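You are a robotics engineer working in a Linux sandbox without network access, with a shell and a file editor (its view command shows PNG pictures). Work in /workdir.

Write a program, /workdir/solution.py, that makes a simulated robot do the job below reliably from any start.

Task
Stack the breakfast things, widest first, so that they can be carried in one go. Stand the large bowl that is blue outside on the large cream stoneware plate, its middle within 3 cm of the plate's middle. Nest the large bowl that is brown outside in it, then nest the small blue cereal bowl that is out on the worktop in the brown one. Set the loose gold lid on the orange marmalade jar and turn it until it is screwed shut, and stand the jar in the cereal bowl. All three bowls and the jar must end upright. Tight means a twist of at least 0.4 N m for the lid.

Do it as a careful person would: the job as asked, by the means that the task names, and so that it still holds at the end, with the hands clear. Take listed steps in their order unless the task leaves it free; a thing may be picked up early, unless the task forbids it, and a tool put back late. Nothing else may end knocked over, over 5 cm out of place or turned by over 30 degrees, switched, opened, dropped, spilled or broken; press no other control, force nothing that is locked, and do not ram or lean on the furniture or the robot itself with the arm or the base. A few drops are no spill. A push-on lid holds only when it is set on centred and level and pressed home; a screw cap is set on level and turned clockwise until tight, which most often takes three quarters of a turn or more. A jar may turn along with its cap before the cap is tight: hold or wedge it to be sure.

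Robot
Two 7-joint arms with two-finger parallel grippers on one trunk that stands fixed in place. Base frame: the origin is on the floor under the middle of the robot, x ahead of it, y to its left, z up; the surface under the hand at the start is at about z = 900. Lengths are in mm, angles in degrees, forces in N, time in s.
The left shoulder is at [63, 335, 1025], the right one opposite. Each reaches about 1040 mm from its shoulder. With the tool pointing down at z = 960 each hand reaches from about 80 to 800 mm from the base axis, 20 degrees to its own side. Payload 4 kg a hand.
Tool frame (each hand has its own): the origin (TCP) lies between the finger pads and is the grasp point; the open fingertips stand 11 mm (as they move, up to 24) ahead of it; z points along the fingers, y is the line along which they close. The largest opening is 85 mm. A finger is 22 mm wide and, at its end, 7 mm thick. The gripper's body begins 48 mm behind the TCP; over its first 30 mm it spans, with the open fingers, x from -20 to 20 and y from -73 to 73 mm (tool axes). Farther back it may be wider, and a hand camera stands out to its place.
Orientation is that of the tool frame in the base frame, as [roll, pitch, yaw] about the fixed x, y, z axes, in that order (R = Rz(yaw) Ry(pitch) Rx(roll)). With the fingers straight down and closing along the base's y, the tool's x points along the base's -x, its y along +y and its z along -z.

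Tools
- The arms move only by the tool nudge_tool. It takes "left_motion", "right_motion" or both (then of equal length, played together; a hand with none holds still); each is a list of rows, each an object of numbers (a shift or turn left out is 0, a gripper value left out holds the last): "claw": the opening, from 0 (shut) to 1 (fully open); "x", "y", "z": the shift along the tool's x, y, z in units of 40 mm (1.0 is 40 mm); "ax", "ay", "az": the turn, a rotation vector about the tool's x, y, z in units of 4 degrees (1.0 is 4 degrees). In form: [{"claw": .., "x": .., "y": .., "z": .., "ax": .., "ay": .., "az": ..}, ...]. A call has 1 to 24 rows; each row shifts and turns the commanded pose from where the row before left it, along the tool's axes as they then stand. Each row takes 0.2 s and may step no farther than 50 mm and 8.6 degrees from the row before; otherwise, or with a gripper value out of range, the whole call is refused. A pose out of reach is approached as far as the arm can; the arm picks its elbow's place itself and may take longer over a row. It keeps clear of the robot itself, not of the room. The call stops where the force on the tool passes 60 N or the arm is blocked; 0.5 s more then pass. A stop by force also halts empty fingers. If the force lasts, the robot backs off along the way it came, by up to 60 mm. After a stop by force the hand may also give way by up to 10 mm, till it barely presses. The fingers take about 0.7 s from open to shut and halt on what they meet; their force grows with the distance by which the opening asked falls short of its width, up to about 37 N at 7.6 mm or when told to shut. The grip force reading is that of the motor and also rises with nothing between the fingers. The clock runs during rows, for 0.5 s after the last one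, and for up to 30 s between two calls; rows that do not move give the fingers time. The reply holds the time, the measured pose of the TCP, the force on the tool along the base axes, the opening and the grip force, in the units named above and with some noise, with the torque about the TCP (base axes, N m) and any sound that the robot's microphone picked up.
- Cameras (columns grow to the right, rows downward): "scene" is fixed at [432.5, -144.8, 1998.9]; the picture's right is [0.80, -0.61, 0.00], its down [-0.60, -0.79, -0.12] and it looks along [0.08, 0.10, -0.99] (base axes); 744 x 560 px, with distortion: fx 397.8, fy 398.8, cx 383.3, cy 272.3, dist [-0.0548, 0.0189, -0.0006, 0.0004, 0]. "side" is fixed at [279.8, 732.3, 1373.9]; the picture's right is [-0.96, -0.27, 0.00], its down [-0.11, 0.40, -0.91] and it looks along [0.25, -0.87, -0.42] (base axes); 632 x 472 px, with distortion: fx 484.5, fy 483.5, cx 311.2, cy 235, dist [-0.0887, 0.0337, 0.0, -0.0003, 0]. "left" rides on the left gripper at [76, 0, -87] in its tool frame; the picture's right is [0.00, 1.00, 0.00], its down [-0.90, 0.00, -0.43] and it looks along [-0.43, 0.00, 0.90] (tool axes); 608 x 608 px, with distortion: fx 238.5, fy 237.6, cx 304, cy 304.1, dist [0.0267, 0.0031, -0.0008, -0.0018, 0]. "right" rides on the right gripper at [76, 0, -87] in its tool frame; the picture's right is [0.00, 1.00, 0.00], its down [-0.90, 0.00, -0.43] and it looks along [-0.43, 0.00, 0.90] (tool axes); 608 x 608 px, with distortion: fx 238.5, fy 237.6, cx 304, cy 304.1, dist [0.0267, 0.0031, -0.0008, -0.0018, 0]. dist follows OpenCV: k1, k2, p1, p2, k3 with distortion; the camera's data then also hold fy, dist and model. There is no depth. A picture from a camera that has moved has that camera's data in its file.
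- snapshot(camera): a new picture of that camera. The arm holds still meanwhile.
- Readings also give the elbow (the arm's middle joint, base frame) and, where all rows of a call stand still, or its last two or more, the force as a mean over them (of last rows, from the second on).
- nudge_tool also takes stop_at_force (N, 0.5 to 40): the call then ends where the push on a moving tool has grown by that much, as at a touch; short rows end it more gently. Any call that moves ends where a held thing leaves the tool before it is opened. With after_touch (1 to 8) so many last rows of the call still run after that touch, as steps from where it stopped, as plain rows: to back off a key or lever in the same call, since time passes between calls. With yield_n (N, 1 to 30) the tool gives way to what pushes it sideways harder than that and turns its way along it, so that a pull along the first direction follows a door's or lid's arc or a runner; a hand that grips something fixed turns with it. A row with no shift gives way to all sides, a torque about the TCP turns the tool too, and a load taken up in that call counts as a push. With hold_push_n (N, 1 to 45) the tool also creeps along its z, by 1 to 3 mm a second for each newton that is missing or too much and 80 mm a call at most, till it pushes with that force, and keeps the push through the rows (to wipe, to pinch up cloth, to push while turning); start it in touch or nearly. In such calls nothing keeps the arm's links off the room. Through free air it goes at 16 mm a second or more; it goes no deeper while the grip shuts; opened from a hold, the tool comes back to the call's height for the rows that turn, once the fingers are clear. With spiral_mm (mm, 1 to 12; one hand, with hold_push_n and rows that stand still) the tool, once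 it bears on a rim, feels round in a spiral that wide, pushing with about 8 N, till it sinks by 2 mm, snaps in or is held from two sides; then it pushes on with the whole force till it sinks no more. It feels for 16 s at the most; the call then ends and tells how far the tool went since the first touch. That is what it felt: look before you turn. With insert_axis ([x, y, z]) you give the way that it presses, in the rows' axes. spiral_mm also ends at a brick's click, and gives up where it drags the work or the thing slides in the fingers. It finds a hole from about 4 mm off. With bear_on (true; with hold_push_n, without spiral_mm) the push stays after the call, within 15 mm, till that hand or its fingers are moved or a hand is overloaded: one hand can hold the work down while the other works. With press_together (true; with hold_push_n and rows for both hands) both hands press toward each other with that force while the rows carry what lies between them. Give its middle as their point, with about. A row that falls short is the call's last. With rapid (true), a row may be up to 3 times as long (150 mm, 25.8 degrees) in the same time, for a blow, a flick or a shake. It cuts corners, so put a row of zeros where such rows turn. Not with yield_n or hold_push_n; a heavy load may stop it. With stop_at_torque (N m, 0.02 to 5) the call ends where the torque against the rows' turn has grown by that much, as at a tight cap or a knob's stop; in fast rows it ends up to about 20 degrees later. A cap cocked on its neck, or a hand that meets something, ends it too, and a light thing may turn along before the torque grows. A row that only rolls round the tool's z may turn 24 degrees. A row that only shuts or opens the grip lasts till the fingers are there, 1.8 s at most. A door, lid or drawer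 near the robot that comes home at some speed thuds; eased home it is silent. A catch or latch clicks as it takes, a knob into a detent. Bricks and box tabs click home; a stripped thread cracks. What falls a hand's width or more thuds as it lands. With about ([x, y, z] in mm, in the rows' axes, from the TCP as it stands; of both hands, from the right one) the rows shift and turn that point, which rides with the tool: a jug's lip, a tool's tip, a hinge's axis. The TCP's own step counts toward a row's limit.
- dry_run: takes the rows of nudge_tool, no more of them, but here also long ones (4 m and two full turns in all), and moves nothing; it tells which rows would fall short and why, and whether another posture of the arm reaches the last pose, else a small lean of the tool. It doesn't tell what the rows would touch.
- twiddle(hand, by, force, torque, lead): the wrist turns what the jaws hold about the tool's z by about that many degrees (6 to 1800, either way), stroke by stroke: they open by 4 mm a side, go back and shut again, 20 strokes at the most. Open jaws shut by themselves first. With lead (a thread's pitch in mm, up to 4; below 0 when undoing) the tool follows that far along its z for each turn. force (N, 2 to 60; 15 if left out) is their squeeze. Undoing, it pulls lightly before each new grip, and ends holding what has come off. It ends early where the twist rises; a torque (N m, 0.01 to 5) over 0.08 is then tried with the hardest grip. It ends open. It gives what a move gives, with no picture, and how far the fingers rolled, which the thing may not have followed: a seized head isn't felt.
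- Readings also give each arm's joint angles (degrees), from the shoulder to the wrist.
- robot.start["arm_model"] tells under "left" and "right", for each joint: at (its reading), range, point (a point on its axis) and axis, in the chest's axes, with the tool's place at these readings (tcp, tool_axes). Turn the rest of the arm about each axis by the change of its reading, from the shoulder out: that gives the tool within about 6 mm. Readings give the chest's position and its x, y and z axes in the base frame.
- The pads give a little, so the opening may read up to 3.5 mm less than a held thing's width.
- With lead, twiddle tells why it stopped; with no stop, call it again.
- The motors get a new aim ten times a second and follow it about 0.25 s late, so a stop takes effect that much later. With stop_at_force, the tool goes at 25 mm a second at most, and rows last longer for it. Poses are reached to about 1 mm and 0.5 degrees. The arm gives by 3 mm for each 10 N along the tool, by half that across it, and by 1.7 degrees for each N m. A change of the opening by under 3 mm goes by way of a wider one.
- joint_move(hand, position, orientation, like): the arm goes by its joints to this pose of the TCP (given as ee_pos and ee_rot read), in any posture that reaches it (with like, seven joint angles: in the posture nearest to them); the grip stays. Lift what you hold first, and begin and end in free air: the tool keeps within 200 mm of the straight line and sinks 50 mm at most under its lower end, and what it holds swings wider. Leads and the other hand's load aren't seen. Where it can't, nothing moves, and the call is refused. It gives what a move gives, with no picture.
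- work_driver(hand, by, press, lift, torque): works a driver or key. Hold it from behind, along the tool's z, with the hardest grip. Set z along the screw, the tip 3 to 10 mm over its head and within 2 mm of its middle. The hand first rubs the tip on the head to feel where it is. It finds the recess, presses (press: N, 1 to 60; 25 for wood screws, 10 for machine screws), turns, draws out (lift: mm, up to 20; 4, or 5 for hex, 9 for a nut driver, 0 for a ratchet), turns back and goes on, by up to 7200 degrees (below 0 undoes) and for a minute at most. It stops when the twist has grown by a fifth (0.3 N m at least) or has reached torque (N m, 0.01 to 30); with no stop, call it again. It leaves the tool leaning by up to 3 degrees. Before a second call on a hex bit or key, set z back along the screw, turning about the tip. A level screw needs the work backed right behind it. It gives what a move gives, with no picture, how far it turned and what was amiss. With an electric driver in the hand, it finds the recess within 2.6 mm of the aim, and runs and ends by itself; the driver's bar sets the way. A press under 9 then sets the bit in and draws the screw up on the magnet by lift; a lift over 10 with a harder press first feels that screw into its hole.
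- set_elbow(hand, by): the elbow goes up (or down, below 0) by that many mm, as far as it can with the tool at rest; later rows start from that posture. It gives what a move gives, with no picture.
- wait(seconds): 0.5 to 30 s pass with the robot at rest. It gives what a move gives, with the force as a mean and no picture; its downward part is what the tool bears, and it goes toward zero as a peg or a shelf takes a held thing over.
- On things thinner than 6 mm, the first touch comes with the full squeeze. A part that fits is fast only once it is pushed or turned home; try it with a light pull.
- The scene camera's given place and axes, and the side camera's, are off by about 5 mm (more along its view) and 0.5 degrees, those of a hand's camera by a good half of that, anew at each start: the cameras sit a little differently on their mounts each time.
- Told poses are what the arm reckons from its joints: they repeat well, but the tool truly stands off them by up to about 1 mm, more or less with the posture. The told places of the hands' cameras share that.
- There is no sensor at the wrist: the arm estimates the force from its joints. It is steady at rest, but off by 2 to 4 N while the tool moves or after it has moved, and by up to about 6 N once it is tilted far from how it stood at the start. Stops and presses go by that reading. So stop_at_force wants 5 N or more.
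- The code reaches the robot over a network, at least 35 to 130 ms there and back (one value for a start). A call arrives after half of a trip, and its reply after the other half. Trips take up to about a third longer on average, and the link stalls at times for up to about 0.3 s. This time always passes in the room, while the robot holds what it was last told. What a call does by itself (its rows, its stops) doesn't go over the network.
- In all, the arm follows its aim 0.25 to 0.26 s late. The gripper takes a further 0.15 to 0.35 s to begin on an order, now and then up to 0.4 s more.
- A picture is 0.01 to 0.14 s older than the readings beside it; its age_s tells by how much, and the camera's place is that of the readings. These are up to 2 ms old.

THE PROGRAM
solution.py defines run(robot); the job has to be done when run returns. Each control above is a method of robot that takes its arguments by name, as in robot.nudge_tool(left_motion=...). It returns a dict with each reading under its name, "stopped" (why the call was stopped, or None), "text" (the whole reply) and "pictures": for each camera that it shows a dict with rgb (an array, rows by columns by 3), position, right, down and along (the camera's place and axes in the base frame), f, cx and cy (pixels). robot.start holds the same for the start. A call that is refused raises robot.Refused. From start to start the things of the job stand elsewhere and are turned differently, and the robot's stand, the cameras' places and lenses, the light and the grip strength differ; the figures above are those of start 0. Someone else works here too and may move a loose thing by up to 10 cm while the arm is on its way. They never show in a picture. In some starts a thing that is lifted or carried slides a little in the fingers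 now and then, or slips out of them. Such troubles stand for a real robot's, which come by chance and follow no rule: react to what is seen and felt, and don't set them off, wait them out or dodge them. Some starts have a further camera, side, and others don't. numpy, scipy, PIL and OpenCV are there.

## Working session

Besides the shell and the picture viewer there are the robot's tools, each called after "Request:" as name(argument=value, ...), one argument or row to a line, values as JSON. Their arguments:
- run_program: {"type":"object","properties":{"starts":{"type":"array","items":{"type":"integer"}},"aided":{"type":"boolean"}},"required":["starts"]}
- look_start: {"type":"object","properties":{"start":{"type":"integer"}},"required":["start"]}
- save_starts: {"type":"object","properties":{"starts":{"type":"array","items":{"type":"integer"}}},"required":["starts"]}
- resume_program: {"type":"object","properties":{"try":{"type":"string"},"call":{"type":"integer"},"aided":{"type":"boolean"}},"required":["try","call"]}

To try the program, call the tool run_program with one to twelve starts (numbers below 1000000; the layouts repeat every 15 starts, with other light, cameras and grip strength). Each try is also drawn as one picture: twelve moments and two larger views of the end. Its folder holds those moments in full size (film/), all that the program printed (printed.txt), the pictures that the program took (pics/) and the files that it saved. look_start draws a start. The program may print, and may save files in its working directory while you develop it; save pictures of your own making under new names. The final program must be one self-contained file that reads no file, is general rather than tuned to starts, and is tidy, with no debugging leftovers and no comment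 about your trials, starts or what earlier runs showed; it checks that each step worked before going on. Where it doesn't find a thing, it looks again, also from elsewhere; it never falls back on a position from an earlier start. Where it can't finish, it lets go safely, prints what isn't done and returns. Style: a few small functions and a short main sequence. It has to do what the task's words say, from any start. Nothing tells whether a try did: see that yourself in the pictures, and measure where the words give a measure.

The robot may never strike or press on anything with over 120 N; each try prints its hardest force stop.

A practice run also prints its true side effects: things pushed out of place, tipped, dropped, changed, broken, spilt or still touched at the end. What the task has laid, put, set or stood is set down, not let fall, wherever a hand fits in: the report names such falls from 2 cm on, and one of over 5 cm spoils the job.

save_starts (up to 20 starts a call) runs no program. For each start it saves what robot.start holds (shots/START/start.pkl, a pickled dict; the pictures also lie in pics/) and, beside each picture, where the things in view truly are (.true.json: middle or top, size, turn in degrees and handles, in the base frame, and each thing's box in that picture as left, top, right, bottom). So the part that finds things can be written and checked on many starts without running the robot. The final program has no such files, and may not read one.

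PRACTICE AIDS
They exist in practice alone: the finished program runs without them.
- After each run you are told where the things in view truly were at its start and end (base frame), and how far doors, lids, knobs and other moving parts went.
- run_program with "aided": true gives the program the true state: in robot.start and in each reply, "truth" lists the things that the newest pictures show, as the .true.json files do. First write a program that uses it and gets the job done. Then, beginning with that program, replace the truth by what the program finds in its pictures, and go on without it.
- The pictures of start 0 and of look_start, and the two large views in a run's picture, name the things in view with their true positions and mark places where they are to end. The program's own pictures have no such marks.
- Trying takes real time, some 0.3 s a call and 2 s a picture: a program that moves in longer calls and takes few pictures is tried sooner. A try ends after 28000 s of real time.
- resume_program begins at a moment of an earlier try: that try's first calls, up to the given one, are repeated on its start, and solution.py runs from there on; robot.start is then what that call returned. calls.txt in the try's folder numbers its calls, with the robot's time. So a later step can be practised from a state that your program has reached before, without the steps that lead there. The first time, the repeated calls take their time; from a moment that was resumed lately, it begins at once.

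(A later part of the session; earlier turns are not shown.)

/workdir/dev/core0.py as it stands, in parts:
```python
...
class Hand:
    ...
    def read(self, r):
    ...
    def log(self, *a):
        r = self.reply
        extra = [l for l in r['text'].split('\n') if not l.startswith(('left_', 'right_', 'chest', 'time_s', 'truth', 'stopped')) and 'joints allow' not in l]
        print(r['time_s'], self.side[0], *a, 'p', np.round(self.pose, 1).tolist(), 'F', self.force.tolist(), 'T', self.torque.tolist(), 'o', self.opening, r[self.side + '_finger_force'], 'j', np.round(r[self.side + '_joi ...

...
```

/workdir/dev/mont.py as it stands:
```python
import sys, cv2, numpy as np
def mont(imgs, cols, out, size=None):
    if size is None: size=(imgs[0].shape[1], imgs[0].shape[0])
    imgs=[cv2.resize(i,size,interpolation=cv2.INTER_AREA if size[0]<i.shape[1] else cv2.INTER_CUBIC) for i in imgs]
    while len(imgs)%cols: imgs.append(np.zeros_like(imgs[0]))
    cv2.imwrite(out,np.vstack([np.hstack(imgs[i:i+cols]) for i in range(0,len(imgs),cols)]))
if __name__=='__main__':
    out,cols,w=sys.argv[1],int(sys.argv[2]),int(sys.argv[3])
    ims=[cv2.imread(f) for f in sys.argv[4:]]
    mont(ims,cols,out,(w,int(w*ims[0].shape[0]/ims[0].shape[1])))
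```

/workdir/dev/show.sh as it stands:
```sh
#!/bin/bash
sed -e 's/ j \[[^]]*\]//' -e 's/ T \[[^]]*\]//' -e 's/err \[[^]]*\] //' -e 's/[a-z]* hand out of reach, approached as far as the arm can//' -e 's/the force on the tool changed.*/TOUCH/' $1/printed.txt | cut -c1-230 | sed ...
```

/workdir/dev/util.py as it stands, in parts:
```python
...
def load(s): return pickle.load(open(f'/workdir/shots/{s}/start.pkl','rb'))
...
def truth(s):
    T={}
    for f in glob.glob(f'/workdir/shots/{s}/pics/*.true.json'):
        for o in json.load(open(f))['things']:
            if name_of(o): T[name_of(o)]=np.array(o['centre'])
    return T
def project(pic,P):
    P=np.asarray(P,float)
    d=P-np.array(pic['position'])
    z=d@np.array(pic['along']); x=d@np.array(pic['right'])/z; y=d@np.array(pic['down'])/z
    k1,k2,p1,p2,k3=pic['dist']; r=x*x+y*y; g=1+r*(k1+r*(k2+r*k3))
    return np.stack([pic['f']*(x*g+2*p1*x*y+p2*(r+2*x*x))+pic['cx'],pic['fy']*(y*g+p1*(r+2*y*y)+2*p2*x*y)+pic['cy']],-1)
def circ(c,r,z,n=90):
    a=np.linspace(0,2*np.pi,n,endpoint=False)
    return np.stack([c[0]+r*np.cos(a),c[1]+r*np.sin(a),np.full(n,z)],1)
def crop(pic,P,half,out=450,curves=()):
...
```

```bash
cd /workdir; ls runs; dev/show.sh $(ls -d runs/* | tail -1) '1,56p' | grep -v "TRUE jar.*tilt 0 \[900"
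```

```text
002_start0
003_start0
004_start0
005_start0
006_start0
35.5 l move p [520.6, 79.6, 1118.4, -10.1, -4.0, -24.8] F [-0.8, 0.9, 1.6] o 16.1 0.0  
37.8 l move p [604.9, -3.6, 1049.0, -10.0, -4.2, -24.6] F [-0.8, 0.3, 0.2] o 85.2 0.1  
41.3 l move p [625.8, -9.6, 1001.5, -10.1, -4.2, -24.6] F [-1.7, 0.2, 2.7] o 85.2 0.0  
43.4 l grip 0 p [626.1, -10.2, 1002.6, -10.0, -4.5, -24.7] F [-0.3, 0.0, 3.5] o 59.3 35.5  
45.0 l move p [624.2, -8.1, 1036.4, -9.8, -4.0, -24.0] F [-3.7, 0.6, -3.9] o 54.7 36.2  
   TRUE jar [629.0, -10.0, 980.0] yaw -93.0 tilt 1 [928.0, 1033.0]
49.0 l move p [446.9, 190.0, 1009.7, -10.0, -4.5, -24.8] F [-0.9, 0.3, -3.8] o 54.7 35.8  
50.2 l move p [447.2, 190.2, 1008.1, -10.0, -4.4, -24.7] F [-2.6, -0.3, -0.9] o 54.7 35.9 stopped in row 3 (left hand): TOUCH
52.0 l grip 85 p [447.4, 190.2, 1008.0, -9.9, -4.6, -25.0] F [-0.7, 0.2, 1.0] o 85.2 0.0  
53.0 l move p [415.8, 195.9, 1067.4, -10.0, -4.3, -25.0] F [0.5, -0.1, 1.5] o 85.2 0.3  
55.4 l move p [450.3, 189.7, 1048.9, -60.1, 0.2, 0.3] F [-0.1, -0.8, 1.2] o 85.2 0.0  
58.7 l move p [450.0, 189.3, 1050.3, 30.3, -0.2, 0.2] F [-0.4, 0.8, 0.7] o 85.2 0.1  
62.0 l move p [450.2, 189.6, 1050.6, 119.6, 0.2, -0.2] F [-0.6, -0.3, 2.6] o 85.2 0.1  
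65.3 l move p [383.8, 152.5, 1029.5, 30.0, 0.1, -0.0] F [-0.9, -0.6, 1.3] o 85.2 0.1  
67.6 l move p [631.2, 130.9, 1059.4, 30.2, 0.1, 0.1] F [-0.8, 0.3, 1.4] o 85.2 0.0  
68.8 l move p [629.2, 128.9, 961.3, 29.8, -0.0, -0.1] F [0.3, 0.6, 2.9] o 85.2 0.1  
   TRUE lid [630.0, 130.0, 907.0] yaw -90.0 tilt 0 [900.0, 914.0]
70.7 l move p [630.6, 130.5, 919.5, 30.2, -0.1, -0.1] F [-1.5, 0.2, 1.9] o 85.2 0.2  
72.7 l grip 0 p [630.3, 130.3, 920.0, 30.2, -0.1, -0.1] F [-1.2, 1.4, 1.2] o 61.2 36.3  
74.5 l move p [629.7, 130.2, 1050.1, 29.8, -0.1, 0.3] F [-1.0, -0.5, 0.3] o 61.2 36.1  
78.3 r move p [300.2, -50.7, 1199.7, 24.7, 0.0, 0.0] F [1.1, 0.4, 0.9] o 85.2 0.0  
81.4 r move p [379.0, 152.6, 1127.9, 25.0, 32.2, -68.7] F [1.6, -1.9, -0.4] o 85.2 0.0  
83.8 r move p [379.9, 152.2, 967.3, 25.1, 32.4, -68.8] F [1.6, -1.4, -0.2] o 85.2 0.0  
88.6 r move p [450.7, 186.5, 948.0, 25.4, 32.3, -69.0] F [1.8, -0.2, -1.4] o 85.2 0.0  
90.8 r grip 0 p [450.7, 186.2, 947.9, 25.3, 32.1, -69.1] F [1.7, -0.5, -1.2] o 71.3 37.1  
93.2 l move p [454.7, 187.5, 1049.8, 70.2, 0.2, 0.0] F [-0.1, 0.2, 1.3] o 61.2 36.6  
   TRUE lid [455.0, 187.0, 1037.0] yaw -50.0 tilt 0 [1030.0, 1044.0]
94.3 l move p [454.1, 188.2, 1030.5, 70.1, -0.0, -0.3] F [-0.7, 0.6, 1.7] o 61.2 36.3  
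   TRUE lid [454.0, 188.0, 1017.0] yaw -50.0 tilt 0 [1010.0, 1024.0]
97.2 l move p [454.0, 188.1, 1015.7, 69.8, -0.1, 0.0] F [-2.0, 1.2, 1.3] o 61.2 36.1 stopped in row 10 (left hand): TOUCH
98.4 l still p [453.9, 188.1, 1015.7, 69.8, -0.2, 0.2] F [-1.3, 0.4, 2.3] o 61.2 36.8  
   TRUE lid [454.0, 188.0, 1002.0] yaw -50.0 tilt 0 [995.0, 1010.0]
100.3 l turn p [454.0, 188.0, 1015.3, 39.7, 0.1, 0.2] F [0.1, -0.1, 1.1] o 61.2 36.1  
102.1 l turn p [454.0, 188.3, 1015.0, 9.6, 0.1, 0.1] F [-0.4, 0.0, -1.2] o 61.2 36.5  
103.9 l turn p [454.2, 188.2, 1014.7, -20.1, 0.2, 0.2] F [-1.0, 0.2, -1.8] o 61.2 36.3  
   TRUE lid [454.0, 188.0, 1002.0] yaw -140.0 tilt 0 [994.0, 1009.0]
105.6 l grip 75 p [453.6, 188.4, 1015.5, -20.1, -0.1, 0.3] F [-1.5, 1.2, 1.1] o 74.9 0.1  
108.8 l move p [453.8, 188.1, 1015.2, 70.0, -0.1, -0.3] F [0.1, -0.7, 0.3] o 74.9 0.1  
110.9 l grip 0 p [453.9, 188.2, 1015.5, 70.0, -0.1, -0.4] F [-0.7, -0.4, 0.6] o 60.5 36.5  
112.7 l turn p [453.9, 188.2, 1015.2, 39.8, -0.2, -0.3] F [-1.1, -0.2, 0.3] o 60.5 36.8  
115.4 l turn p [454.0, 188.0, 1015.0, 10.1, -0.4, -0.2] F [-0.7, -0.4, -1.2] o 60.5 36.2  
117.2 l turn p [453.9, 187.8, 1015.0, -20.1, -0.4, -0.1] F [-1.9, 1.5, -2.4] o 60.5 36.0  
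   TRUE jar [454.0, 188.0, 952.0] yaw -92.0 tilt 1 [900.0, 1004.0]
   TRUE lid [454.0, 187.0, 1001.0] yaw 130.0 tilt 1 [993.0, 1008.0]
```

```bash
cd /workdir && ls runs/006_start0/pics/*.png | xargs -n1 basename | tr '\n' ' '; python3 dev/mont.py tmp/a.png 3 608 $(ls runs/006_start0/pics/*_left.png | sort | tail -9 | sed -n '1p;2p;4p;6p') $(ls runs/006_start0/pics/*_right.png | sort | tail -7 | sed -n '1p;4p')
```

```text
027_scene.png 029_left.png 034_left.png 042_left.png 044_left.png 047_left.png 049_left.png 053_left.png 063_right.png 064_side.png 066_right.png 069_right.png 070_side.png 072_left.png 074_left.png 075_right.png 076_side.png 080_right.png 085_side.png 094_side.png 102_side.png 106_side.png 113_right.png 117_right.png 
```

View /workdir/tmp/a.png

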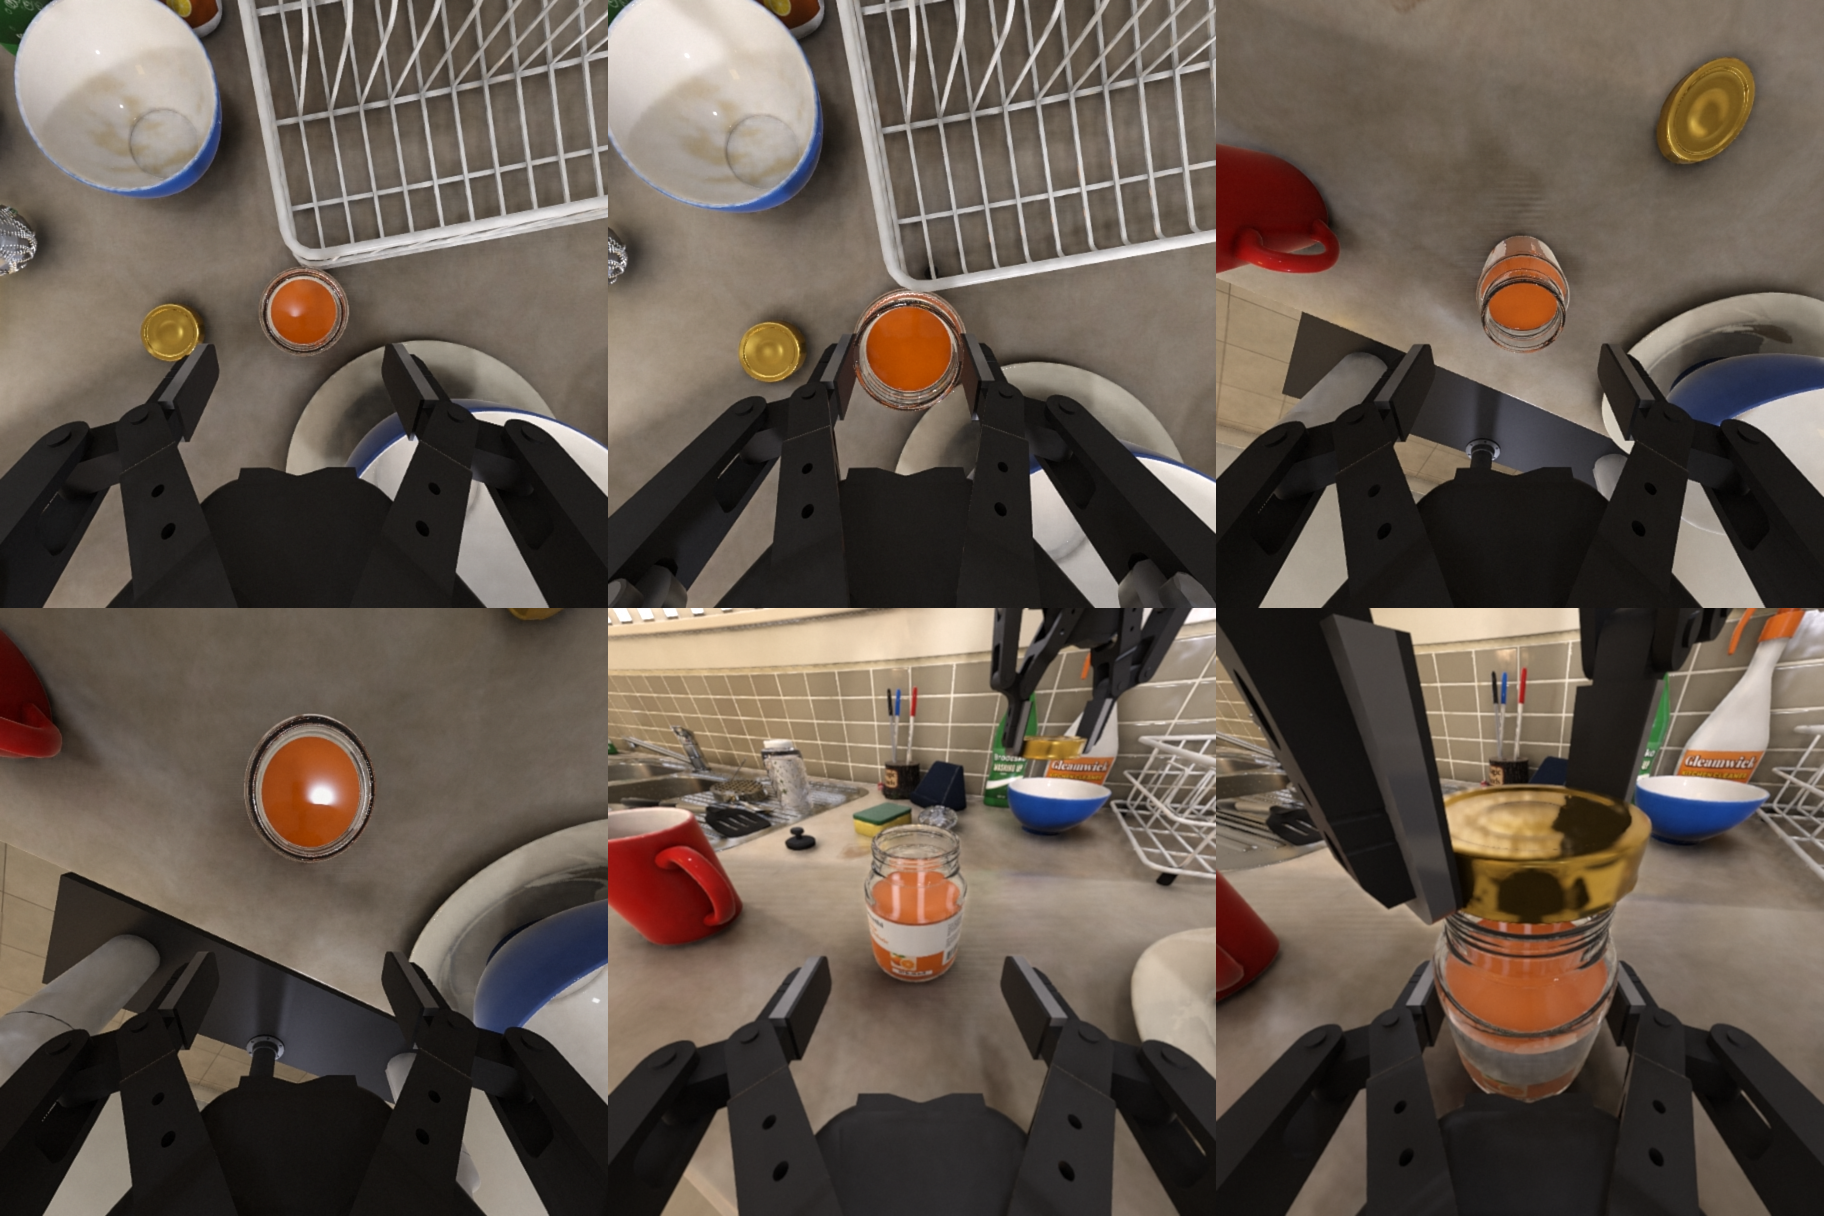

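```bash
cd /workdir && cat > tmp/t.py <<'EOF'
import sys; sys.path.insert(0,'dev')
from util import *; from mont import mont
from scipy import ndimage as ni
def ray(p,u,v,z):
    K=np.array([[p['f'],0,p['cx']],[0,p['fy'],p['cy']],[0,0,1]])
    x,y=cv2.undistortPoints(np.array([[[u,v]]],float),K,p['dist'])[0,0]
    d=p['along']+x*p['right']+y*p['down']
    return p['position']+d*(z-p['position'][2])/d[2]
for s,u,v in ((13,312,72),(1,350,68),(8,246,250),(14,232,311)):
    m=truth(s)['mug']-[400,382,947]
    print('cupboard corner rel',s,ray(load(s)['pictures']['scene'],u,v,1410)-m)
print('mast',ray(load(0)['pictures']['scene'],228,381,896))
def chroma(c): c=np.log(np.array(c)+8.); return np.round([c[0]-c[1],c[1]-c[2]],2).tolist()
for s in range(0,20,2):
    d=load(s);T=truth(s)
    for cam in('scene','left'):
        p=d['pictures'][cam]; im=p['rgb'].astype(float); o=[]
        for n,r,z in(('lid',18,914),('jar',12,968),('plate',110,918),('blue',80,1000)):
            if n not in T: continue
            uv=project(p,circ(T[n],r,z,30))
            o.append((n,chroma([np.median(ni.map_coordinates(im[...,k],[uv[:,1],uv[:,0]],order=1)) for k in range(3)])))
        L=np.log(im+8); m=im.min(2)>70
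        print(s,cam,np.round([np.median((L[...,0]-L[...,1])[m]),np.median((L[...,1]-L[...,2])[m])],2),*o)
ims=[]
t=np.linspace(0,1,8)[:,None]
for s in (0,1,2,3):
  p=load(s)['pictures']['left']
  for sg in(-1,1):
    C=np.array([[11,50.6,11],[11,42.6,11],[-11,42.6,11],[-11,42.6,-26.5]])*[1,sg,1]
    q=dict(p,position=np.array([76,0,-87.]),right=np.array([0,1,0.]),down=np.array([-.9026,0,-.4305]),along=np.array([-.4305,0,.9026]))
    ims.append(crop(q,[0,sg*42,-8],65,350,[a+(b-a)*t for a,b in zip(C,C[1:])]))
mont(ims,4,'tmp/a.png')
from scipy.spatial.transform import Rotation as Rot
A=[]
for s in range(20):
  d=load(s)
  for h in('left','right'):
    R=Rot.from_euler('xyz',d[h+'_ee_rot'],degrees=True).inv();p=d['pictures'][h]
    A.append(np.r_[R.apply(p['position']-d[h+'_ee_pos']),R.apply(p['along']),R.apply(p['right'])])
print(np.mean(A,0).round(4),np.std(A,0).round(4))
EOF
python3 tmp/t.py; grep -o "the torque grew.*" -r runs/006_start0/ --include=*.txt | head -2
```

```text
cupboard corner rel 13 [ 707.45217708    5.91814713 1410.        ]
cupboard corner rel 1 [ 696.8465331    -9.45110852 1410.        ]
cupboard corner rel 8 [ 691.92764982    3.79025536 1410.        ]
cupboard corner rel 14 [ 704.07777949    7.72453576 1410.        ]
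mast [ -3.00873332 -15.75228557 896.        ]
0 scene [0.07 0.08] ('lid', [0.23, 0.7]) ('jar', [0.71, 1.37]) ('plate', [0.04, 0.06]) ('blue', [0.05, 0.03])
0 left [0.1  0.13] ('lid', [0.26, 0.86]) ('jar', [0.56, 0.61]) ('plate', [0.04, 0.09]) ('blue', [0.05, 0.04])
2 scene [0.11 0.13] ('lid', [0.31, 0.96]) ('jar', [0.75, 1.34]) ('plate', [0.09, 0.13]) ('blue', [0.1, 0.08])
2 left [0.14 0.17] ('lid', [0.27, 0.77]) ('jar', [0.6, 0.64]) ('plate', [0.09, 0.14]) ('blue', [0.08, 0.09])
4 scene [0.08 0.1 ] ('lid', [0.27, 0.91]) ('jar', [0.67, 1.27]) ('plate', [0.05, 0.08]) ('blue', [0.05, 0.07])
4 left [0.07 0.11] ('lid', [0.22, 0.83]) ('jar', [0.45, 0.44]) ('plate', [0.01, 0.05]) ('blue', [0.0, 0.02])
6 scene [0.07 0.04] ('lid', [0.18, 0.66]) ('jar', [0.67, 1.03]) ('plate', [0.05, 0.04]) ('blue', [0.05, -0.0])
6 left [0.11 0.05] ('lid', [0.22, 0.64]) ('jar', [0.55, 0.56]) ('plate', [0.06, 0.03]) ('blue', [0.06, -0.0])
8 scene [0.05 0.08] ('lid', [0.13, 0.63]) ('jar', [0.61, 0.95]) ('plate', [0.03, 0.08]) ('blue', [0.03, 0.05])
8 left [0.12 0.14] ('lid', [0.12, 0.55]) ('jar', [0.54, 0.69]) ('plate', [0.06, 0.1]) ('blue', [0.07, 0.07])
10 scene [0.   0.04] ('lid', [0.14, 0.64]) ('jar', [0.6, 1.03]) ('plate', [-0.0, 0.05]) ('blue', [-0.02, 0.0])
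10 left [0.1  0.13] ('lid', [0.29, 0.93]) ('jar', [0.55, 0.6]) ('plate', [0.07, 0.11]) ('blue', [0.06, 0.07])
12 scene [0.06 0.08] ('lid', [0.25, 0.8]) ('jar', [0.75, 1.2]) ('plate', [0.05, 0.09]) ('blue', [0.04, 0.03])
12 left [0.08 0.09] ('lid', [0.22, 0.77]) ('jar', [0.6, 0.59]) ('plate', [0.05, 0.08]) ('blue', [0.04, 0.02])
14 scene [0.07 0.08] ('lid', [0.15, 0.63]) ('jar', [0.63, 1.06]) ('plate', [0.05, 0.07]) ('blue', [0.05, 0.04])
14 left [0.05 0.07] ('lid', [0.17, 0.67]) ('jar', [0.44, 0.53]) ('plate', [0.02, 0.05]) ('blue', [0.02, 0.01])
16 scene [0.05 0.09] ('lid', [0.19, 0.67]) ('jar', [0.7, 1.33]) ('plate', [0.03, 0.09]) ('blue', [0.04, 0.03])
16 left [0.09 0.12] ('lid', [0.1, 0.2]) ('jar', [0.56, 0.71]) ('plate', [0.02, 0.08]) ('blue', [0.04, 0.05])
18 scene [0.04 0.05] ('lid', [0.13, 0.61]) ('jar', [0.68, 1.23]) ('plate', [0.02, 0.04]) ('blue', [-0.01, -0.02])
18 left [0.06 0.09] ('lid', [0.19, 0.74]) ('jar', [0.57, 0.61]) ('plate', [0.05, 0.09]) ('blue', [0.03, 0.04])
[ 7.6219e+01  2.5500e-02 -8.6564e+01 -4.3060e-01 -3.0000e-04  9.0250e-01
 -1.0000e-04  1.0000e+00  3.0000e-04] [8.255e-01 6.875e-01 7.804e-01 1.200e-03 1.200e-03 6.000e-04 1.000e-03
 0.000e+00 1.100e-03]
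runs/006_start0/printed.txt:the torque grew by the amount asked; the commanded pose is n 
```

View /workdir/tmp/a.png

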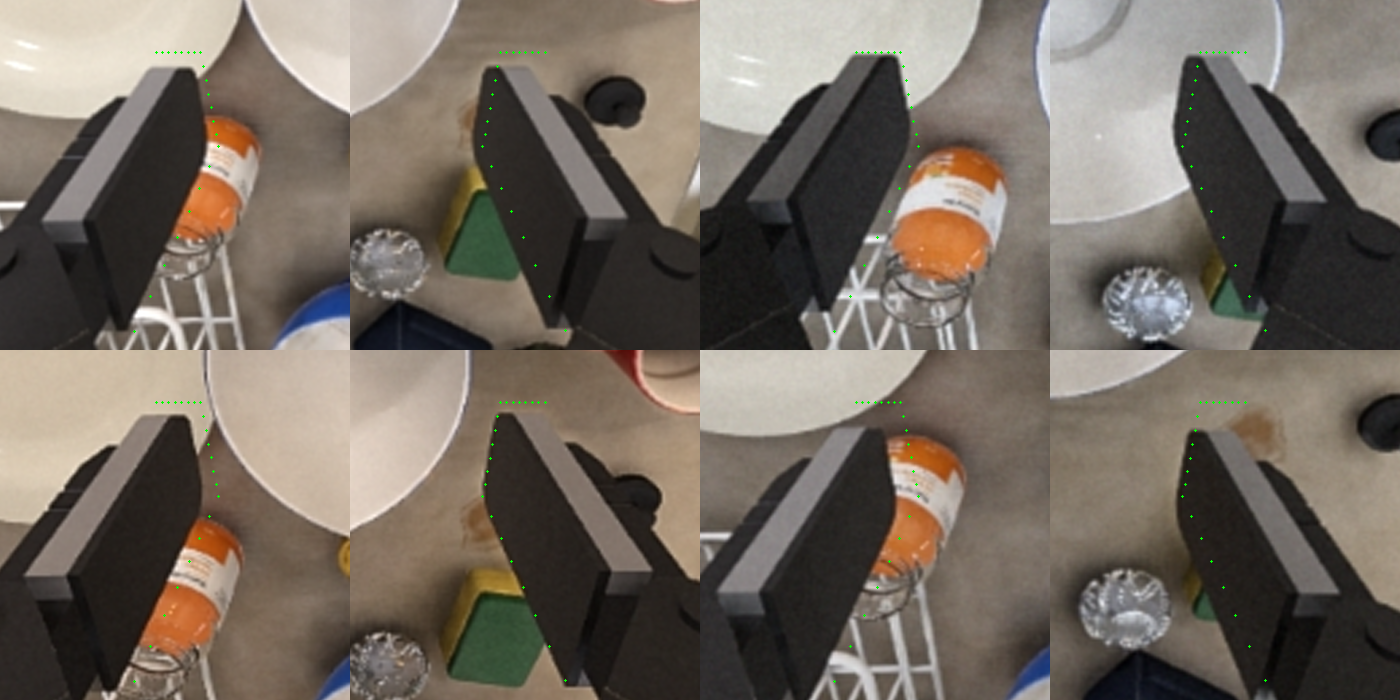

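```bash
cd /workdir && cat > dev/v0.py <<'EOF'
import cv2, numpy as np
from scipy.optimize import least_squares
from scipy.spatial.transform import Rotation
UP=np.array([0,0,1.])
def ramp(v,a,b): return np.clip((v-a)/(b-a),0,1)
def unit(v): return v/(np.linalg.norm(v,axis=-1,keepdims=True)+1e-9)
def fingertip(o): return np.sqrt(57.5**2-(37-(85-o)/2)**2)-33
class View:
    def __init__(s,p,tool=None,opening=85,off=np.zeros(3)):
        s.p=p; s.eye=np.array(p['position'],float); s.axes=np.array([p['right'],p['down'],p['along']])
        L=np.log(cv2.GaussianBlur(p['rgb'].astype(np.float32),(0,0),0.7)+8)
        m=L.min(2); pale=m>np.percentile(m,60)
        L-=np.median(L[pale]-L[pale][:,1:2],0)
        r,g,b=L.transpose(2,0,1)
        s.cues={'white':L.min(2),'dark':-L.max(2),'gold':ramp(g-b,0.1,0.6)*ramp(r-g,0.5,0.35),'orange':ramp(r-g,0.2,0.6)*ramp(g-b,0.1,0.5)}
        if tool is not None:
            s.eye=s.eye+tool[1].apply(off)
            mask=np.zeros(m.shape,np.uint8); t=fingertip(opening); h=opening/2
            for side in(-1,1):
                for w,part in((12,[(h,t),(h+9,t),(h,t-40),(h+16,t-30)]),(20,[(h,t-38),(h+32,t-44),(76,-75),(5,-75)]),(32,[(0,-62),(38,-62),(38,-80),(0,-80)])):
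                    P=tool[0]+tool[1].apply([(x,side*y,z) for x in(-w,w) for y,z in part])
                    cv2.fillConvexPoly(mask,cv2.convexHull(s.project(P).astype(np.int32)),1)
            s.mask=cv2.dilate(mask,np.ones((7,7)))>0
            for k in('white','gold','orange'): s.cues[k]=np.where(s.mask,np.nan,s.cues[k]).astype(np.float32)
    def project(s,P):
        x,y,z=np.moveaxis((P-s.eye)@s.axes.T,-1,0); z=np.maximum(z,0.2*np.hypot(x,y)); x,y=x/z,y/z
        k1,k2,p1,p2,k3=s.p['dist']; r=x*x+y*y; g=1+r*(k1+r*(k2+r*k3))
        return np.stack([s.p['f']*(x*g+2*p1*x*y+p2*(r+2*x*x))+s.p['cx'],s.p['fy']*(y*g+p1*(r+2*y*y)+2*p2*x*y)+s.p['cy']],-1)
    def sample(s,cue,uv):
        return cv2.remap(s.cues[cue],uv.astype(np.float32),None,cv2.INTER_LINEAR,borderMode=cv2.BORDER_CONSTANT,borderValue=np.nan)
def fit(view,cue,outline,x0,sigma,reaches=(10,5,3),least=0.03):
    x0=np.array(x0,float); x=x0.copy()
    for reach in reaches:
        P,T=outline(x); uv=view.project(P); n=unit(view.project(P+T)-uv)[:,::-1]*[1,-1]
        t=np.arange(-reach-1,reach+1.1,0.5)
        prof=view.sample(cue,uv[:,None]+t[:,None]*n[:,None]); g=(prof[:,2:]-prof[:,:-2]); t=t[1:-1]
        seen=np.isfinite(g).all(1); g=np.nan_to_num(g)
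        k=np.argmax(np.tanh(g/0.3)*np.exp(-0.5*(t/reach)**2),1)
        w=np.maximum(g,0)**2*(np.abs(t-t[k,None])<=1.01); best=(w@t)/(w.sum(1)+1e-12)
        ok=seen&(g[np.arange(len(k)),k]>least); tgt=uv+best[:,None]*n
        res=lambda x:((view.project(outline(x)[0])-tgt)*n).sum(1)[ok]
        x=least_squares(lambda x:np.r_[np.arcsinh(res(x)/0.7),(x-x0)/sigma],x,loss='soft_l1').x
    r=res(x); return x,(np.abs(r)<1.5).sum()/len(P),seen.mean(),np.median(np.abs(r)) if len(r) else 9
A=np.linspace(0,2*np.pi,120,endpoint=False); OUT=np.stack([np.cos(A),np.sin(A),0*A],1); TAN=np.cross(UP,OUT)
def pads(tool):
    P=[];T=[]
    for sg in(-1,1):
        for a,b,n in(((7,42.6,11),(-6,42.6,11),8),((-11,42.6,4),(-11,42.6,-23),14)):
            a=np.array(a)*[1,sg,1];b=np.array(b)*[1,sg,1]
            P+=list(np.linspace(a,b,n)); T+=[unit(b-a)*sg]*n
    P=np.array(P);T=np.array(T)
    return lambda x:(tool[0]+tool[1].apply(P-x),tool[1].apply(T))
EOF
cat > tmp/t.py <<'EOF'
import sys; sys.path.insert(0,'dev')
from util import *; from mont import mont; from v0 import *
np.set_printoptions(precision=2,suppress=True,linewidth=200)
rows=[]
for s in range(20):
  d=load(s);T=truth(s)
  for h in('left','right'):
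    tool=(np.array(d[h+'_ee_pos']),Rotation.from_euler('xyz',d[h+'_ee_rot'],degrees=True))
    v=View(d['pictures'][h],tool)
    off,sup,_,md=fit(v,'dark',pads(tool),[0,0,0],3,(10,6,3,2))
    x,sup2,seen,md2=fit(v,'white',lambda x:(x+139.3*OUT,TAN),np.r_[T['plate'][:2],923],20)
    e=x-np.r_[T['plate'][:2],923]
    xb,sup3,seen,md3=fit(v,'white',lambda x:(x+107*OUT,TAN),np.r_[T['blue'][:2],1000],20)
    told=tool[1].inv().apply(v.eye-tool[0])-[76.2,0,-86.6]
    rows.append(np.r_[off,-tool[1].inv().apply(e),-tool[1].inv().apply(xb-np.r_[T['blue'][:2],1000]),told,sup,sup2,sup3])
    if s<6: print(s,h[0],rows[-1])
rows=np.array(rows)
print('mean',rows.mean(0));print('std',rows.std(0))
print('plate-pad (right)',(rows[1::2,3:6]-rows[1::2,:3]).std(0),rows[1::2,3:6].std(0),'blue-pad (left)',(rows[::2,6:9]-rows[::2,:3]).std(0),rows[::2,6:9].std(0))
im=d['pictures'][h]['rgb'][...,::-1].copy(); im[v.mask,1]+=60; cv2.imwrite('tmp/a.png',im)
EOF
python3 tmp/t.py
```

```text
0 l [ 1.66  2.3  -0.3   0.34  1.4   3.06 -0.68  3.63  4.33 -0.7  -0.5  -0.7   1.    0.75  1.  ]
0 r [-1.05 -2.96  3.85 -2.27 -1.92  5.99 -6.4   6.3  10.85  0.85  0.9   0.43  1.    0.88  0.47]
1 l [-0.49  2.51 -1.54 -1.44  0.71  0.26 -2.64  3.86  3.99  0.05 -0.73 -0.63  1.    0.83  0.83]
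1 r [ 3.3  -1.22  0.08  3.57  0.07  2.43 -2.26 10.55  9.52 -0.1   0.9   0.5   1.    0.88  0.33]
2 l [-2.43  2.18  2.93 -1.57 -0.28  9.49 -4.87  3.45  7.72  0.31 -0.82 -0.6   1.    0.65  0.93]
2 r [-1.3  -0.08 -1.51 -2.1   3.33  0.2  -2.81  8.25  1.49 -0.1   1.2   0.7   0.98  0.88  0.5 ]
3 l [-0.51  2.59  3.71 -2.01  1.86  6.   -0.39  4.06  7.69  1.    0.3  -0.6   0.98  0.89  1.  ]
3 r [ 0.65  0.07 -0.91 -1.67 -0.62  0.39 -1.55  4.63  3.54 -0.7   0.    0.2   1.    0.97  0.5 ]
4 l [-1.01  0.62 -3.31 -2.83 -0.02 -2.32 -3.38  2.6   0.68  1.2   0.3  -0.7   1.    0.83  0.85]
4 r [  4.13   1.28 -10.67   2.39   2.93  -8.74  -0.18  10.08  -4.95  -2.55  -0.36   3.47   1.     0.82   0.39]
5 l [-2.34  3.14 -1.75 -4.26  3.91  0.53 -3.51  5.8   2.86  0.85  0.28 -0.44  0.98  0.92  1.  ]
5 r [ 1.26  3.18  4.19  0.34  2.75  6.59 -1.86  8.46 10.31 -0.7  -0.15  0.5   1.    0.98  0.48]
mean [ 0.    0.24 -0.19 -0.86  0.22  2.1  -2.15  4.83  5.12  0.02  0.03  0.04  0.99  0.88  0.72]
std [1.96 1.64 3.34 2.43 2.2  3.86 2.42 3.34 3.73 0.83 0.69 0.78 0.01 0.07 0.22]
plate-pad (right) [0.95 1.07 0.62] [2.36 1.93 3.76] blue-pad (left) [1.01 0.89 0.6 ] [2.14 1.88 3.17]
```

View /workdir/tmp/a.png

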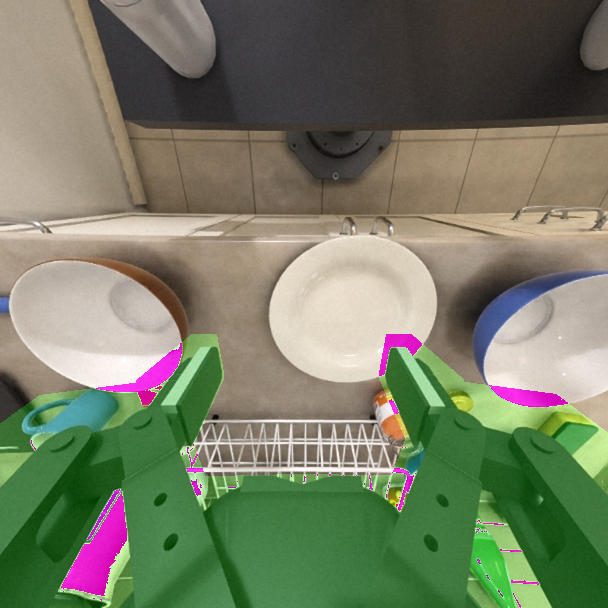

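```bash
cd /workdir && cat > dev/p1_vision.py <<'EOF'
"""Stack plate, three bowls and the closed marmalade jar.

Lengths are in mm and angles in degrees, in the base frame.
A thing's place is [x, y, z, tilt x, tilt y]: the middle of its top circle and its tilt as a
rotation vector. A hand's pose is [x, y, z, lean x, lean y, heading]: the TCP, the lean from
straight down as a rotation vector, and the bearing of the side that carries the camera.
"""
from collections import namedtuple

import cv2
import numpy as np
from scipy.optimize import least_squares
from scipy.spatial.transform import Rotation

WORKTOP = 900.0
UP = np.array([0.0, 0.0, 1.0])

# edge: radius of the outline that shows in the cue; depth: how far that outline reaches down
# (below 0: it is a bore); wall: the colour outside.
Shape = namedtuple('Shape', 'radius height cue edge depth wall')
SHAPES = {
    'plate': Shape(140, 23, 'white', 138.5, 0, None),
    'blue bowl': Shape(110, 100, 'white', 106, 0, 'blue'),
    'brown bowl': Shape(105, 100, 'white', 102, 0, 'brown'),
    'cereal bowl': Shape(75, 68, 'white', 72, 0, 'blue'),
    'jar': Shape(36, 103, 'orange', 24.5, -17, None),
    'lid': Shape(31, 14, 'gold', 30, 13, None),
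    'closed jar': Shape(36, 107, 'gold', 30, 13, None),
}


class Trouble(Exception):
    """A step did not go as planned."""


# ---------------------------------------------------------------- geometry

def unit(v):
    return v / (np.linalg.norm(v, axis=-1, keepdims=True) + 1e-9)


def ramp(v, zero, one):
    return np.clip((v - zero) / (one - zero), 0, 1)


def way(bearing):
    a = np.radians(bearing)
    return np.stack([np.cos(a), np.sin(a), 0 * a], -1)


def apart(a, b):
    return float(np.hypot(a[0] - b[0], a[1] - b[1]))


def tilt(place):
    return Rotation.from_rotvec([place[3], place[4], 0], degrees=True)


def frame(pose):
    return tilt(pose) * Rotation.from_euler('xz', [180, pose[5]], degrees=True)


def pose_of(point, rotation, near_heading):
    lean = Rotation.align_vectors([rotation.apply(-UP)], [UP])[0]
    x, y, _ = (lean.inv() * rotation).apply([1, 0, 0])
    heading = near_heading + (np.degrees(np.arctan2(y, x)) - near_heading + 180) % 360 - 180
    return np.r_[point, lean.as_rotvec(degrees=True)[:2], heading]


def leaning(point, heading, lean=0, toward=0):
    """The pose at a point with the wrist leaning toward a bearing."""
    return np.r_[point, lean * way(toward + 90)[:2], heading]


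def shifted(pose, by):
    return np.r_[pose[:3] + by, pose[3:]]


def drawn_back(pose, by):
    return shifted(pose, frame(pose).apply(-by * UP))


def fingertips(opening):
    """How far the fingertips stand ahead of the TCP: they swing on an arc."""
    return np.sqrt(57.5 ** 2 - (opening / 2 - 5.5) ** 2) - 33


# ---------------------------------------------------------------- pictures

class View:
    """One picture: its camera and its colour cues."""

    def __init__(self, picture):
        self.picture = picture
        self.eye = np.array(picture['position'], float)
        self.axes = np.array([picture['right'], picture['down'], picture['along']], float)
        light = np.log(cv2.GaussianBlur(picture['rgb'].astype(np.float32), (0, 0), 0.7) + 8)
        pale = light[light.min(2) >= np.percentile(light.min(2), 60)]
        light -= np.median(pale - pale[:, 1:2], 0)
        red, yellow = light[..., 0] - light[..., 1], light[..., 1] - light[..., 2]
        self.cues = {
            'white': light.min(2),
            'dark': -light.max(2),
            'gold': ramp(yellow, 0.1, 0.55) * ramp(red - 0.35 * yellow, 0.22, 0.08),
            'orange': ramp(red, 0.2, 0.6) * ramp(yellow, 0.1, 0.5),
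            'blue': ramp(-red - yellow, 0.3, 0.7),
            'brown': ramp(red, 0.1, 0.25) * ramp(yellow, 0.05, 0.2),
        }

    def project(self, points):
        x, y, z = np.moveaxis((points - self.eye) @ self.axes.T, -1, 0)
        z = np.maximum(z, 0.3 * np.hypot(x, y) + 1e-6)
        x, y, p = x / z, y / z, self.picture
        k1, k2, p1, p2, k3 = p.get('dist', np.zeros(5))
        r = x * x + y * y
        gain = 1 + r * (k1 + r * (k2 + r * k3))
        u = x * gain + 2 * p1 * x * y + p2 * (r + 2 * x * x)
        v = y * gain + p1 * (r + 2 * y * y) + 2 * p2 * x * y
        return np.stack([p['f'] * u + p['cx'], p.get('fy', p['f']) * v + p['cy']], -1)

    def sample(self, cue, pixels):
        """The cue at a grid of pixels; NaN where nothing is seen."""
        return cv2.remap(self.cues[cue], pixels.astype(np.float32), None, cv2.INTER_LINEAR,
                         borderMode=cv2.BORDER_CONSTANT, borderValue=np.nan)

    def hide_gripper(self, pose, opening):
        y, z = opening / 2, fingertips(opening)
        parts = ((11, [(y, z), (y + 8, z), (y, z - 40), (y + 16, z - 25)]),
                 (12, [(y + 10, z - 40), (y + 31, z - 45), (74, -72), (40, -72)]),
                 (20, [(y + 2, z - 40), (y + 14, z - 40), (25, -78), (5, -78)]),
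                 (32, [(0, -62), (38, -62), (38, -80), (0, -80)]))
        mask = np.zeros(self.cues['white'].shape, np.uint8)
        for side in (-1, 1):
            for half, profile in parts:
                corners = [(x, side * b, c) for x in (-half, half) for b, c in profile]
                pixels = self.project(pose[:3] + frame(pose).apply(corners))
                cv2.fillConvexPoly(mask, cv2.convexHull(pixels.astype(np.int32)), 1)
        mask = cv2.dilate(mask, np.ones((7, 7))) > 0
        for cue in self.cues.values():
            cue[mask] = np.nan


def fit_outline(view, cue, outline, guess, doubt, reaches=(12, 8, 4, 3)):
    """Fit outline(values) -> (points, tangents) to edges where the cue rises toward the inside.

    Gives the values, the share of the outline that is in view and the share of that on edges.
    """
    values = guess = np.array(guess, float)
    for reach in reaches:
        points, tangents = outline(values)
        pixels = view.project(points)
        inward = unit(view.project(points + tangents) - pixels)[:, ::-1] * [1, -1]
        steps = np.arange(-reach - 1, reach + 1.1, 0.5)
        profile = view.sample(cue, pixels[:, None] + steps[:, None] * inward[:, None])
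        rise, steps = profile[:, 2:] - profile[:, :-2], steps[1:-1]
        seen = np.isfinite(rise).all(1)
        rise = np.maximum(np.nan_to_num(rise), 0)
        best = np.argmax(np.tanh(rise / 0.3) * np.exp(-0.5 * (steps / reach) ** 2), 1)
        weight = rise ** 2 * (np.abs(steps - steps[best, None]) <= 1)
        edges = pixels + (weight @ steps / (weight.sum(1) + 1e-12))[:, None] * inward
        found = seen & (weight.max(1) > 0.04 ** 2)

        def misses(v):
            return ((view.project(outline(v)[0]) - edges) * inward).sum(1)[found]

        values = least_squares(lambda v: np.r_[misses(v) * 3 / reach, (v - guess) / doubt],
                               values, loss='cauchy').x
    return values, seen.mean(), (np.abs(misses(values)) < 2).sum() / max(seen.sum(), 1)


def mount_error(view, pose, opening):
    """How far a hand's camera is off its told place, from the outline of the finger pads."""
    lines = [(np.array([7, opening / 2, 0]), np.array([-6, opening / 2, 0]), 8),
             (np.array([-11, opening / 2, -7]), np.array([-11, opening / 2, -34]), 14)]
    points = np.vstack([np.linspace(a, b, n) * [1, side, 1] + fingertips(opening) * UP
                        for side in (-1, 1) for a, b, n in lines])
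    tangents = np.vstack([np.tile(side * unit(b - a), (n, 1))
                          for side in (-1, 1) for a, b, n in lines])
    tool = frame(pose)
    error, _, match = fit_outline(
        view, 'dark', lambda e: (pose[:3] + tool.apply(points - e), tool.apply(tangents)),
        np.zeros(3), 4, (14, 8, 4, 2))
    return error if match > 0.8 else None


def measure(view, name, guess, doubt):
    """Refine a thing's place in one picture; None if its outline is not there."""
    shape, outward = SHAPES[name], way(np.arange(0, 360, 3))

    def outline(place):
        axes = tilt(place).as_matrix().T
        points = place[:3] + shape.edge * outward @ axes
        facing = ((view.eye - points) * (outward @ axes)).sum(1)
        lower = (facing * shape.depth > 0)[:, None]
        return points - lower * abs(shape.depth) * axes[2], np.cross(UP, outward) @ axes

    place, seen, match = fit_outline(view, shape.cue, outline, guess, np.array(doubt, float))
    return place if seen > 0.2 and match > 0.65 else None


def likeness(view, shape, grid, cell):
    """For each point of a level grid: how much of the outline round it is matched, and seen."""
    cue = view.sample(shape.cue, view.project(grid))
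    slope = np.gradient(cv2.GaussianBlur(cue, (5, 5), 1.1))[::-1]
    strength = np.sqrt(slope[0] ** 2 + slope[1] ** 2 + 0.04 ** 2)
    span = np.arange(-(shape.edge // cell) - 2, shape.edge // cell + 3) * cell
    x, y = np.meshgrid(span, span)
    ring = ramp(np.abs(np.hypot(x, y) - shape.edge), 1.5 * cell, 0)
    ring /= ring.sum()
    matched = sum(cv2.filter2D(np.nan_to_num(s / strength), -1, -ring * along / shape.edge)
                  for s, along in zip(slope, (x, y)))
    return matched, cv2.filter2D(np.isfinite(strength).astype(np.float32), -1, ring)


def wall_colour(view, shape, grid):
    """For each point of a level grid: whether a bowl's wall there has the colour, and is seen."""
    toward = unit((view.eye - grid) * [1, 1, 0])
    wall = grid + 0.93 * shape.radius * toward - 0.22 * shape.height * UP
    colour = view.sample(shape.wall, view.project(wall))
    seen = np.isfinite(colour) & ((unit(view.eye - wall) * toward).sum(-1) > 0.45)
    return np.where(seen, colour, 0), seen


def search(views, name, middle, spread, cell=3.0):
    """The likeliest place of an upright thing whose top is level with middle, and its score."""
    shape = SHAPES[name]
    x, y = np.meshgrid(*(np.arange(-s - shape.radius, s + shape.radius, cell) for s in spread))
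    grid = middle[:3] + np.stack([x, y, 0 * x], -1)
    matched, seen = zip(*(likeness(view, shape, grid, cell) for view in views))
    slack = np.ones((5, 5) if len(views) > 1 else (1, 1))
    score = sum(0.7 * cv2.dilate(m, slack) + 0.3 * m for m in matched) / (sum(seen) + 0.2)
    if shape.wall:
        coloured, seen = zip(*(wall_colour(view, shape, grid) for view in views))
        score *= 0.5 + 0.5 * (sum(coloured) + 0.2) / (sum(seen) + 0.25)
    score[(np.abs(x) > spread[0]) | (np.abs(y) > spread[1])] = 0
    best = np.unravel_index(np.argmax(score), score.shape)
    return np.r_[grid[best], 0, 0], score[best]

EOF
cat > dev/tv.py <<'EOF'
import sys,time; sys.path.insert(0,'dev')
from util import load,truth
exec(open('dev/p1_vision.py').read())
np.set_printoptions(precision=2,suppress=True,linewidth=200)
def views_of(d,cams):
    V=[]
    for c in cams:
        if c not in d['pictures']: continue
        v=View(d['pictures'][c])
        if c in('left','right'):
            pose=pose_of(d[c+'_ee_pos'],Rotation.from_euler('xyz',d[c+'_ee_rot'],degrees=True),180)
            e=mount_error(v,pose,d[c+'_opening'])
            if e is None: print('NO CAL'); e=np.zeros(3)
            v.eye+=frame(pose).apply(e); v.hide_gripper(pose,d[c+'_opening'])
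        V.append(v)
    return V
N={'plate':'plate','blue bowl':'blue','brown bowl':'brown','cereal bowl':'cereal','jar':'jar','lid':'lid'}
if __name__=='__main__':
  for s in range(int(sys.argv[1]),int(sys.argv[2])):
    d=load(s);T=truth(s); t=time.time()
    if 'lid' not in T: T['lid']=T['mug']+[230,-252,0]
    V=views_of(d,sys.argv[3].split(',')); o=''
    for n,k in N.items():
        p,sc=search(V,n,np.array([600,0,900+SHAPES[n].height]),(380,620))
        e=apart(p,T[k]); o+=f' {k} {sc:.2f} {e:3.0f}'+('!!' if e>20 else '  ')
    print(f'{s:2d}',o,round(time.time()-t,1))
EOF
python3 dev/tv.py 0 20 scene,left,right
```

```text
 0  plate 0.85   3   blue 0.79   1   brown 0.69   2   cereal 0.81  10   jar 0.64  23!! lid 0.89   7   1.0
 1  plate 0.80   1   blue 0.66   1   brown 0.81   5   cereal 0.80   3   jar 0.45 275!! lid 0.63   7   0.9
 2  plate 0.84   4   blue 0.73   4   brown 0.73   4   cereal 0.70   7   jar 0.46   7   lid 0.78   3   0.9
 3  plate 0.86   3   blue 0.68   1   brown 0.69   8   cereal 0.85   6   jar 0.58   9   lid 0.89  10   0.9
 4  plate 0.82   2   blue 0.75   1   brown 0.77   2   cereal 0.70   9   jar 0.49   4   lid 0.84   1   0.9
 5  plate 0.83   4   blue 0.60   4   brown 0.78   5   cereal 0.82   7   jar 0.56  24!! lid 0.91   9   0.9
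 6  plate 0.88   5   blue 0.65   4   brown 0.71   3   cereal 0.80   4   jar 0.47  23!! lid 0.87   3   0.9
 7  plate 0.83   6   blue 0.70   8   brown 0.71   7   cereal 0.79   8   jar 0.39  49!! lid 0.80   6   0.9
 8  plate 0.85   1   blue 0.72   1   brown 0.73   2   cereal 0.82   6   jar 0.46  15   lid 0.82   7   0.9
 9  plate 0.77   4   blue 0.63 597!! brown 0.70   8   cereal 0.75   6   jar 0.41  31!! lid 0.70   9   0.9
10  plate 0.82   4   blue 0.63   2   brown 0.68   3   cereal 0.74   7   jar 0.66  18   lid 0.88   7   0.9
11  plate 0.87   1   blue 0.70   1   brown 0.77   3   cereal 0.61   3   jar 0.41  15   lid 0.89   2   0.9
12  plate 0.80   4   blue 0.70   3   brown 0.75   5   cereal 0.79  10   jar 0.57  11   lid 0.89  12   0.9
13  plate 0.78   6   blue 0.70   5   brown 0.83   5   cereal 0.80  12   jar 0.49 272!! lid 0.83   5   0.9
14  plate 0.88   3   blue 0.70   2   brown 0.80   6   cereal 0.85   3   jar 0.36 429!! lid 0.86   3   0.9
15  plate 0.75   6   blue 0.67   4   brown 0.56   6   cereal 0.84   6   jar 0.36  20!! lid 0.82   8   0.9
16  plate 0.81   2   blue 0.79   4   brown 0.77   4   cereal 0.79   3   jar 0.45   1   lid 0.67   3   0.9
17  plate 0.89   1   blue 0.77   2   brown 0.81   4   cereal 0.71   3   jar 0.59  22!! lid 0.81   2   1.0
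18  plate 0.87   4   blue 0.71   3   brown 0.75   3   cereal 0.83   9   jar 0.66  18   lid 0.89   6   0.9
19  plate 0.86   1   blue 0.78   1   brown 0.80   3   cereal 0.64   6   jar 0.38 458!! lid 0.73   4   0.9
```

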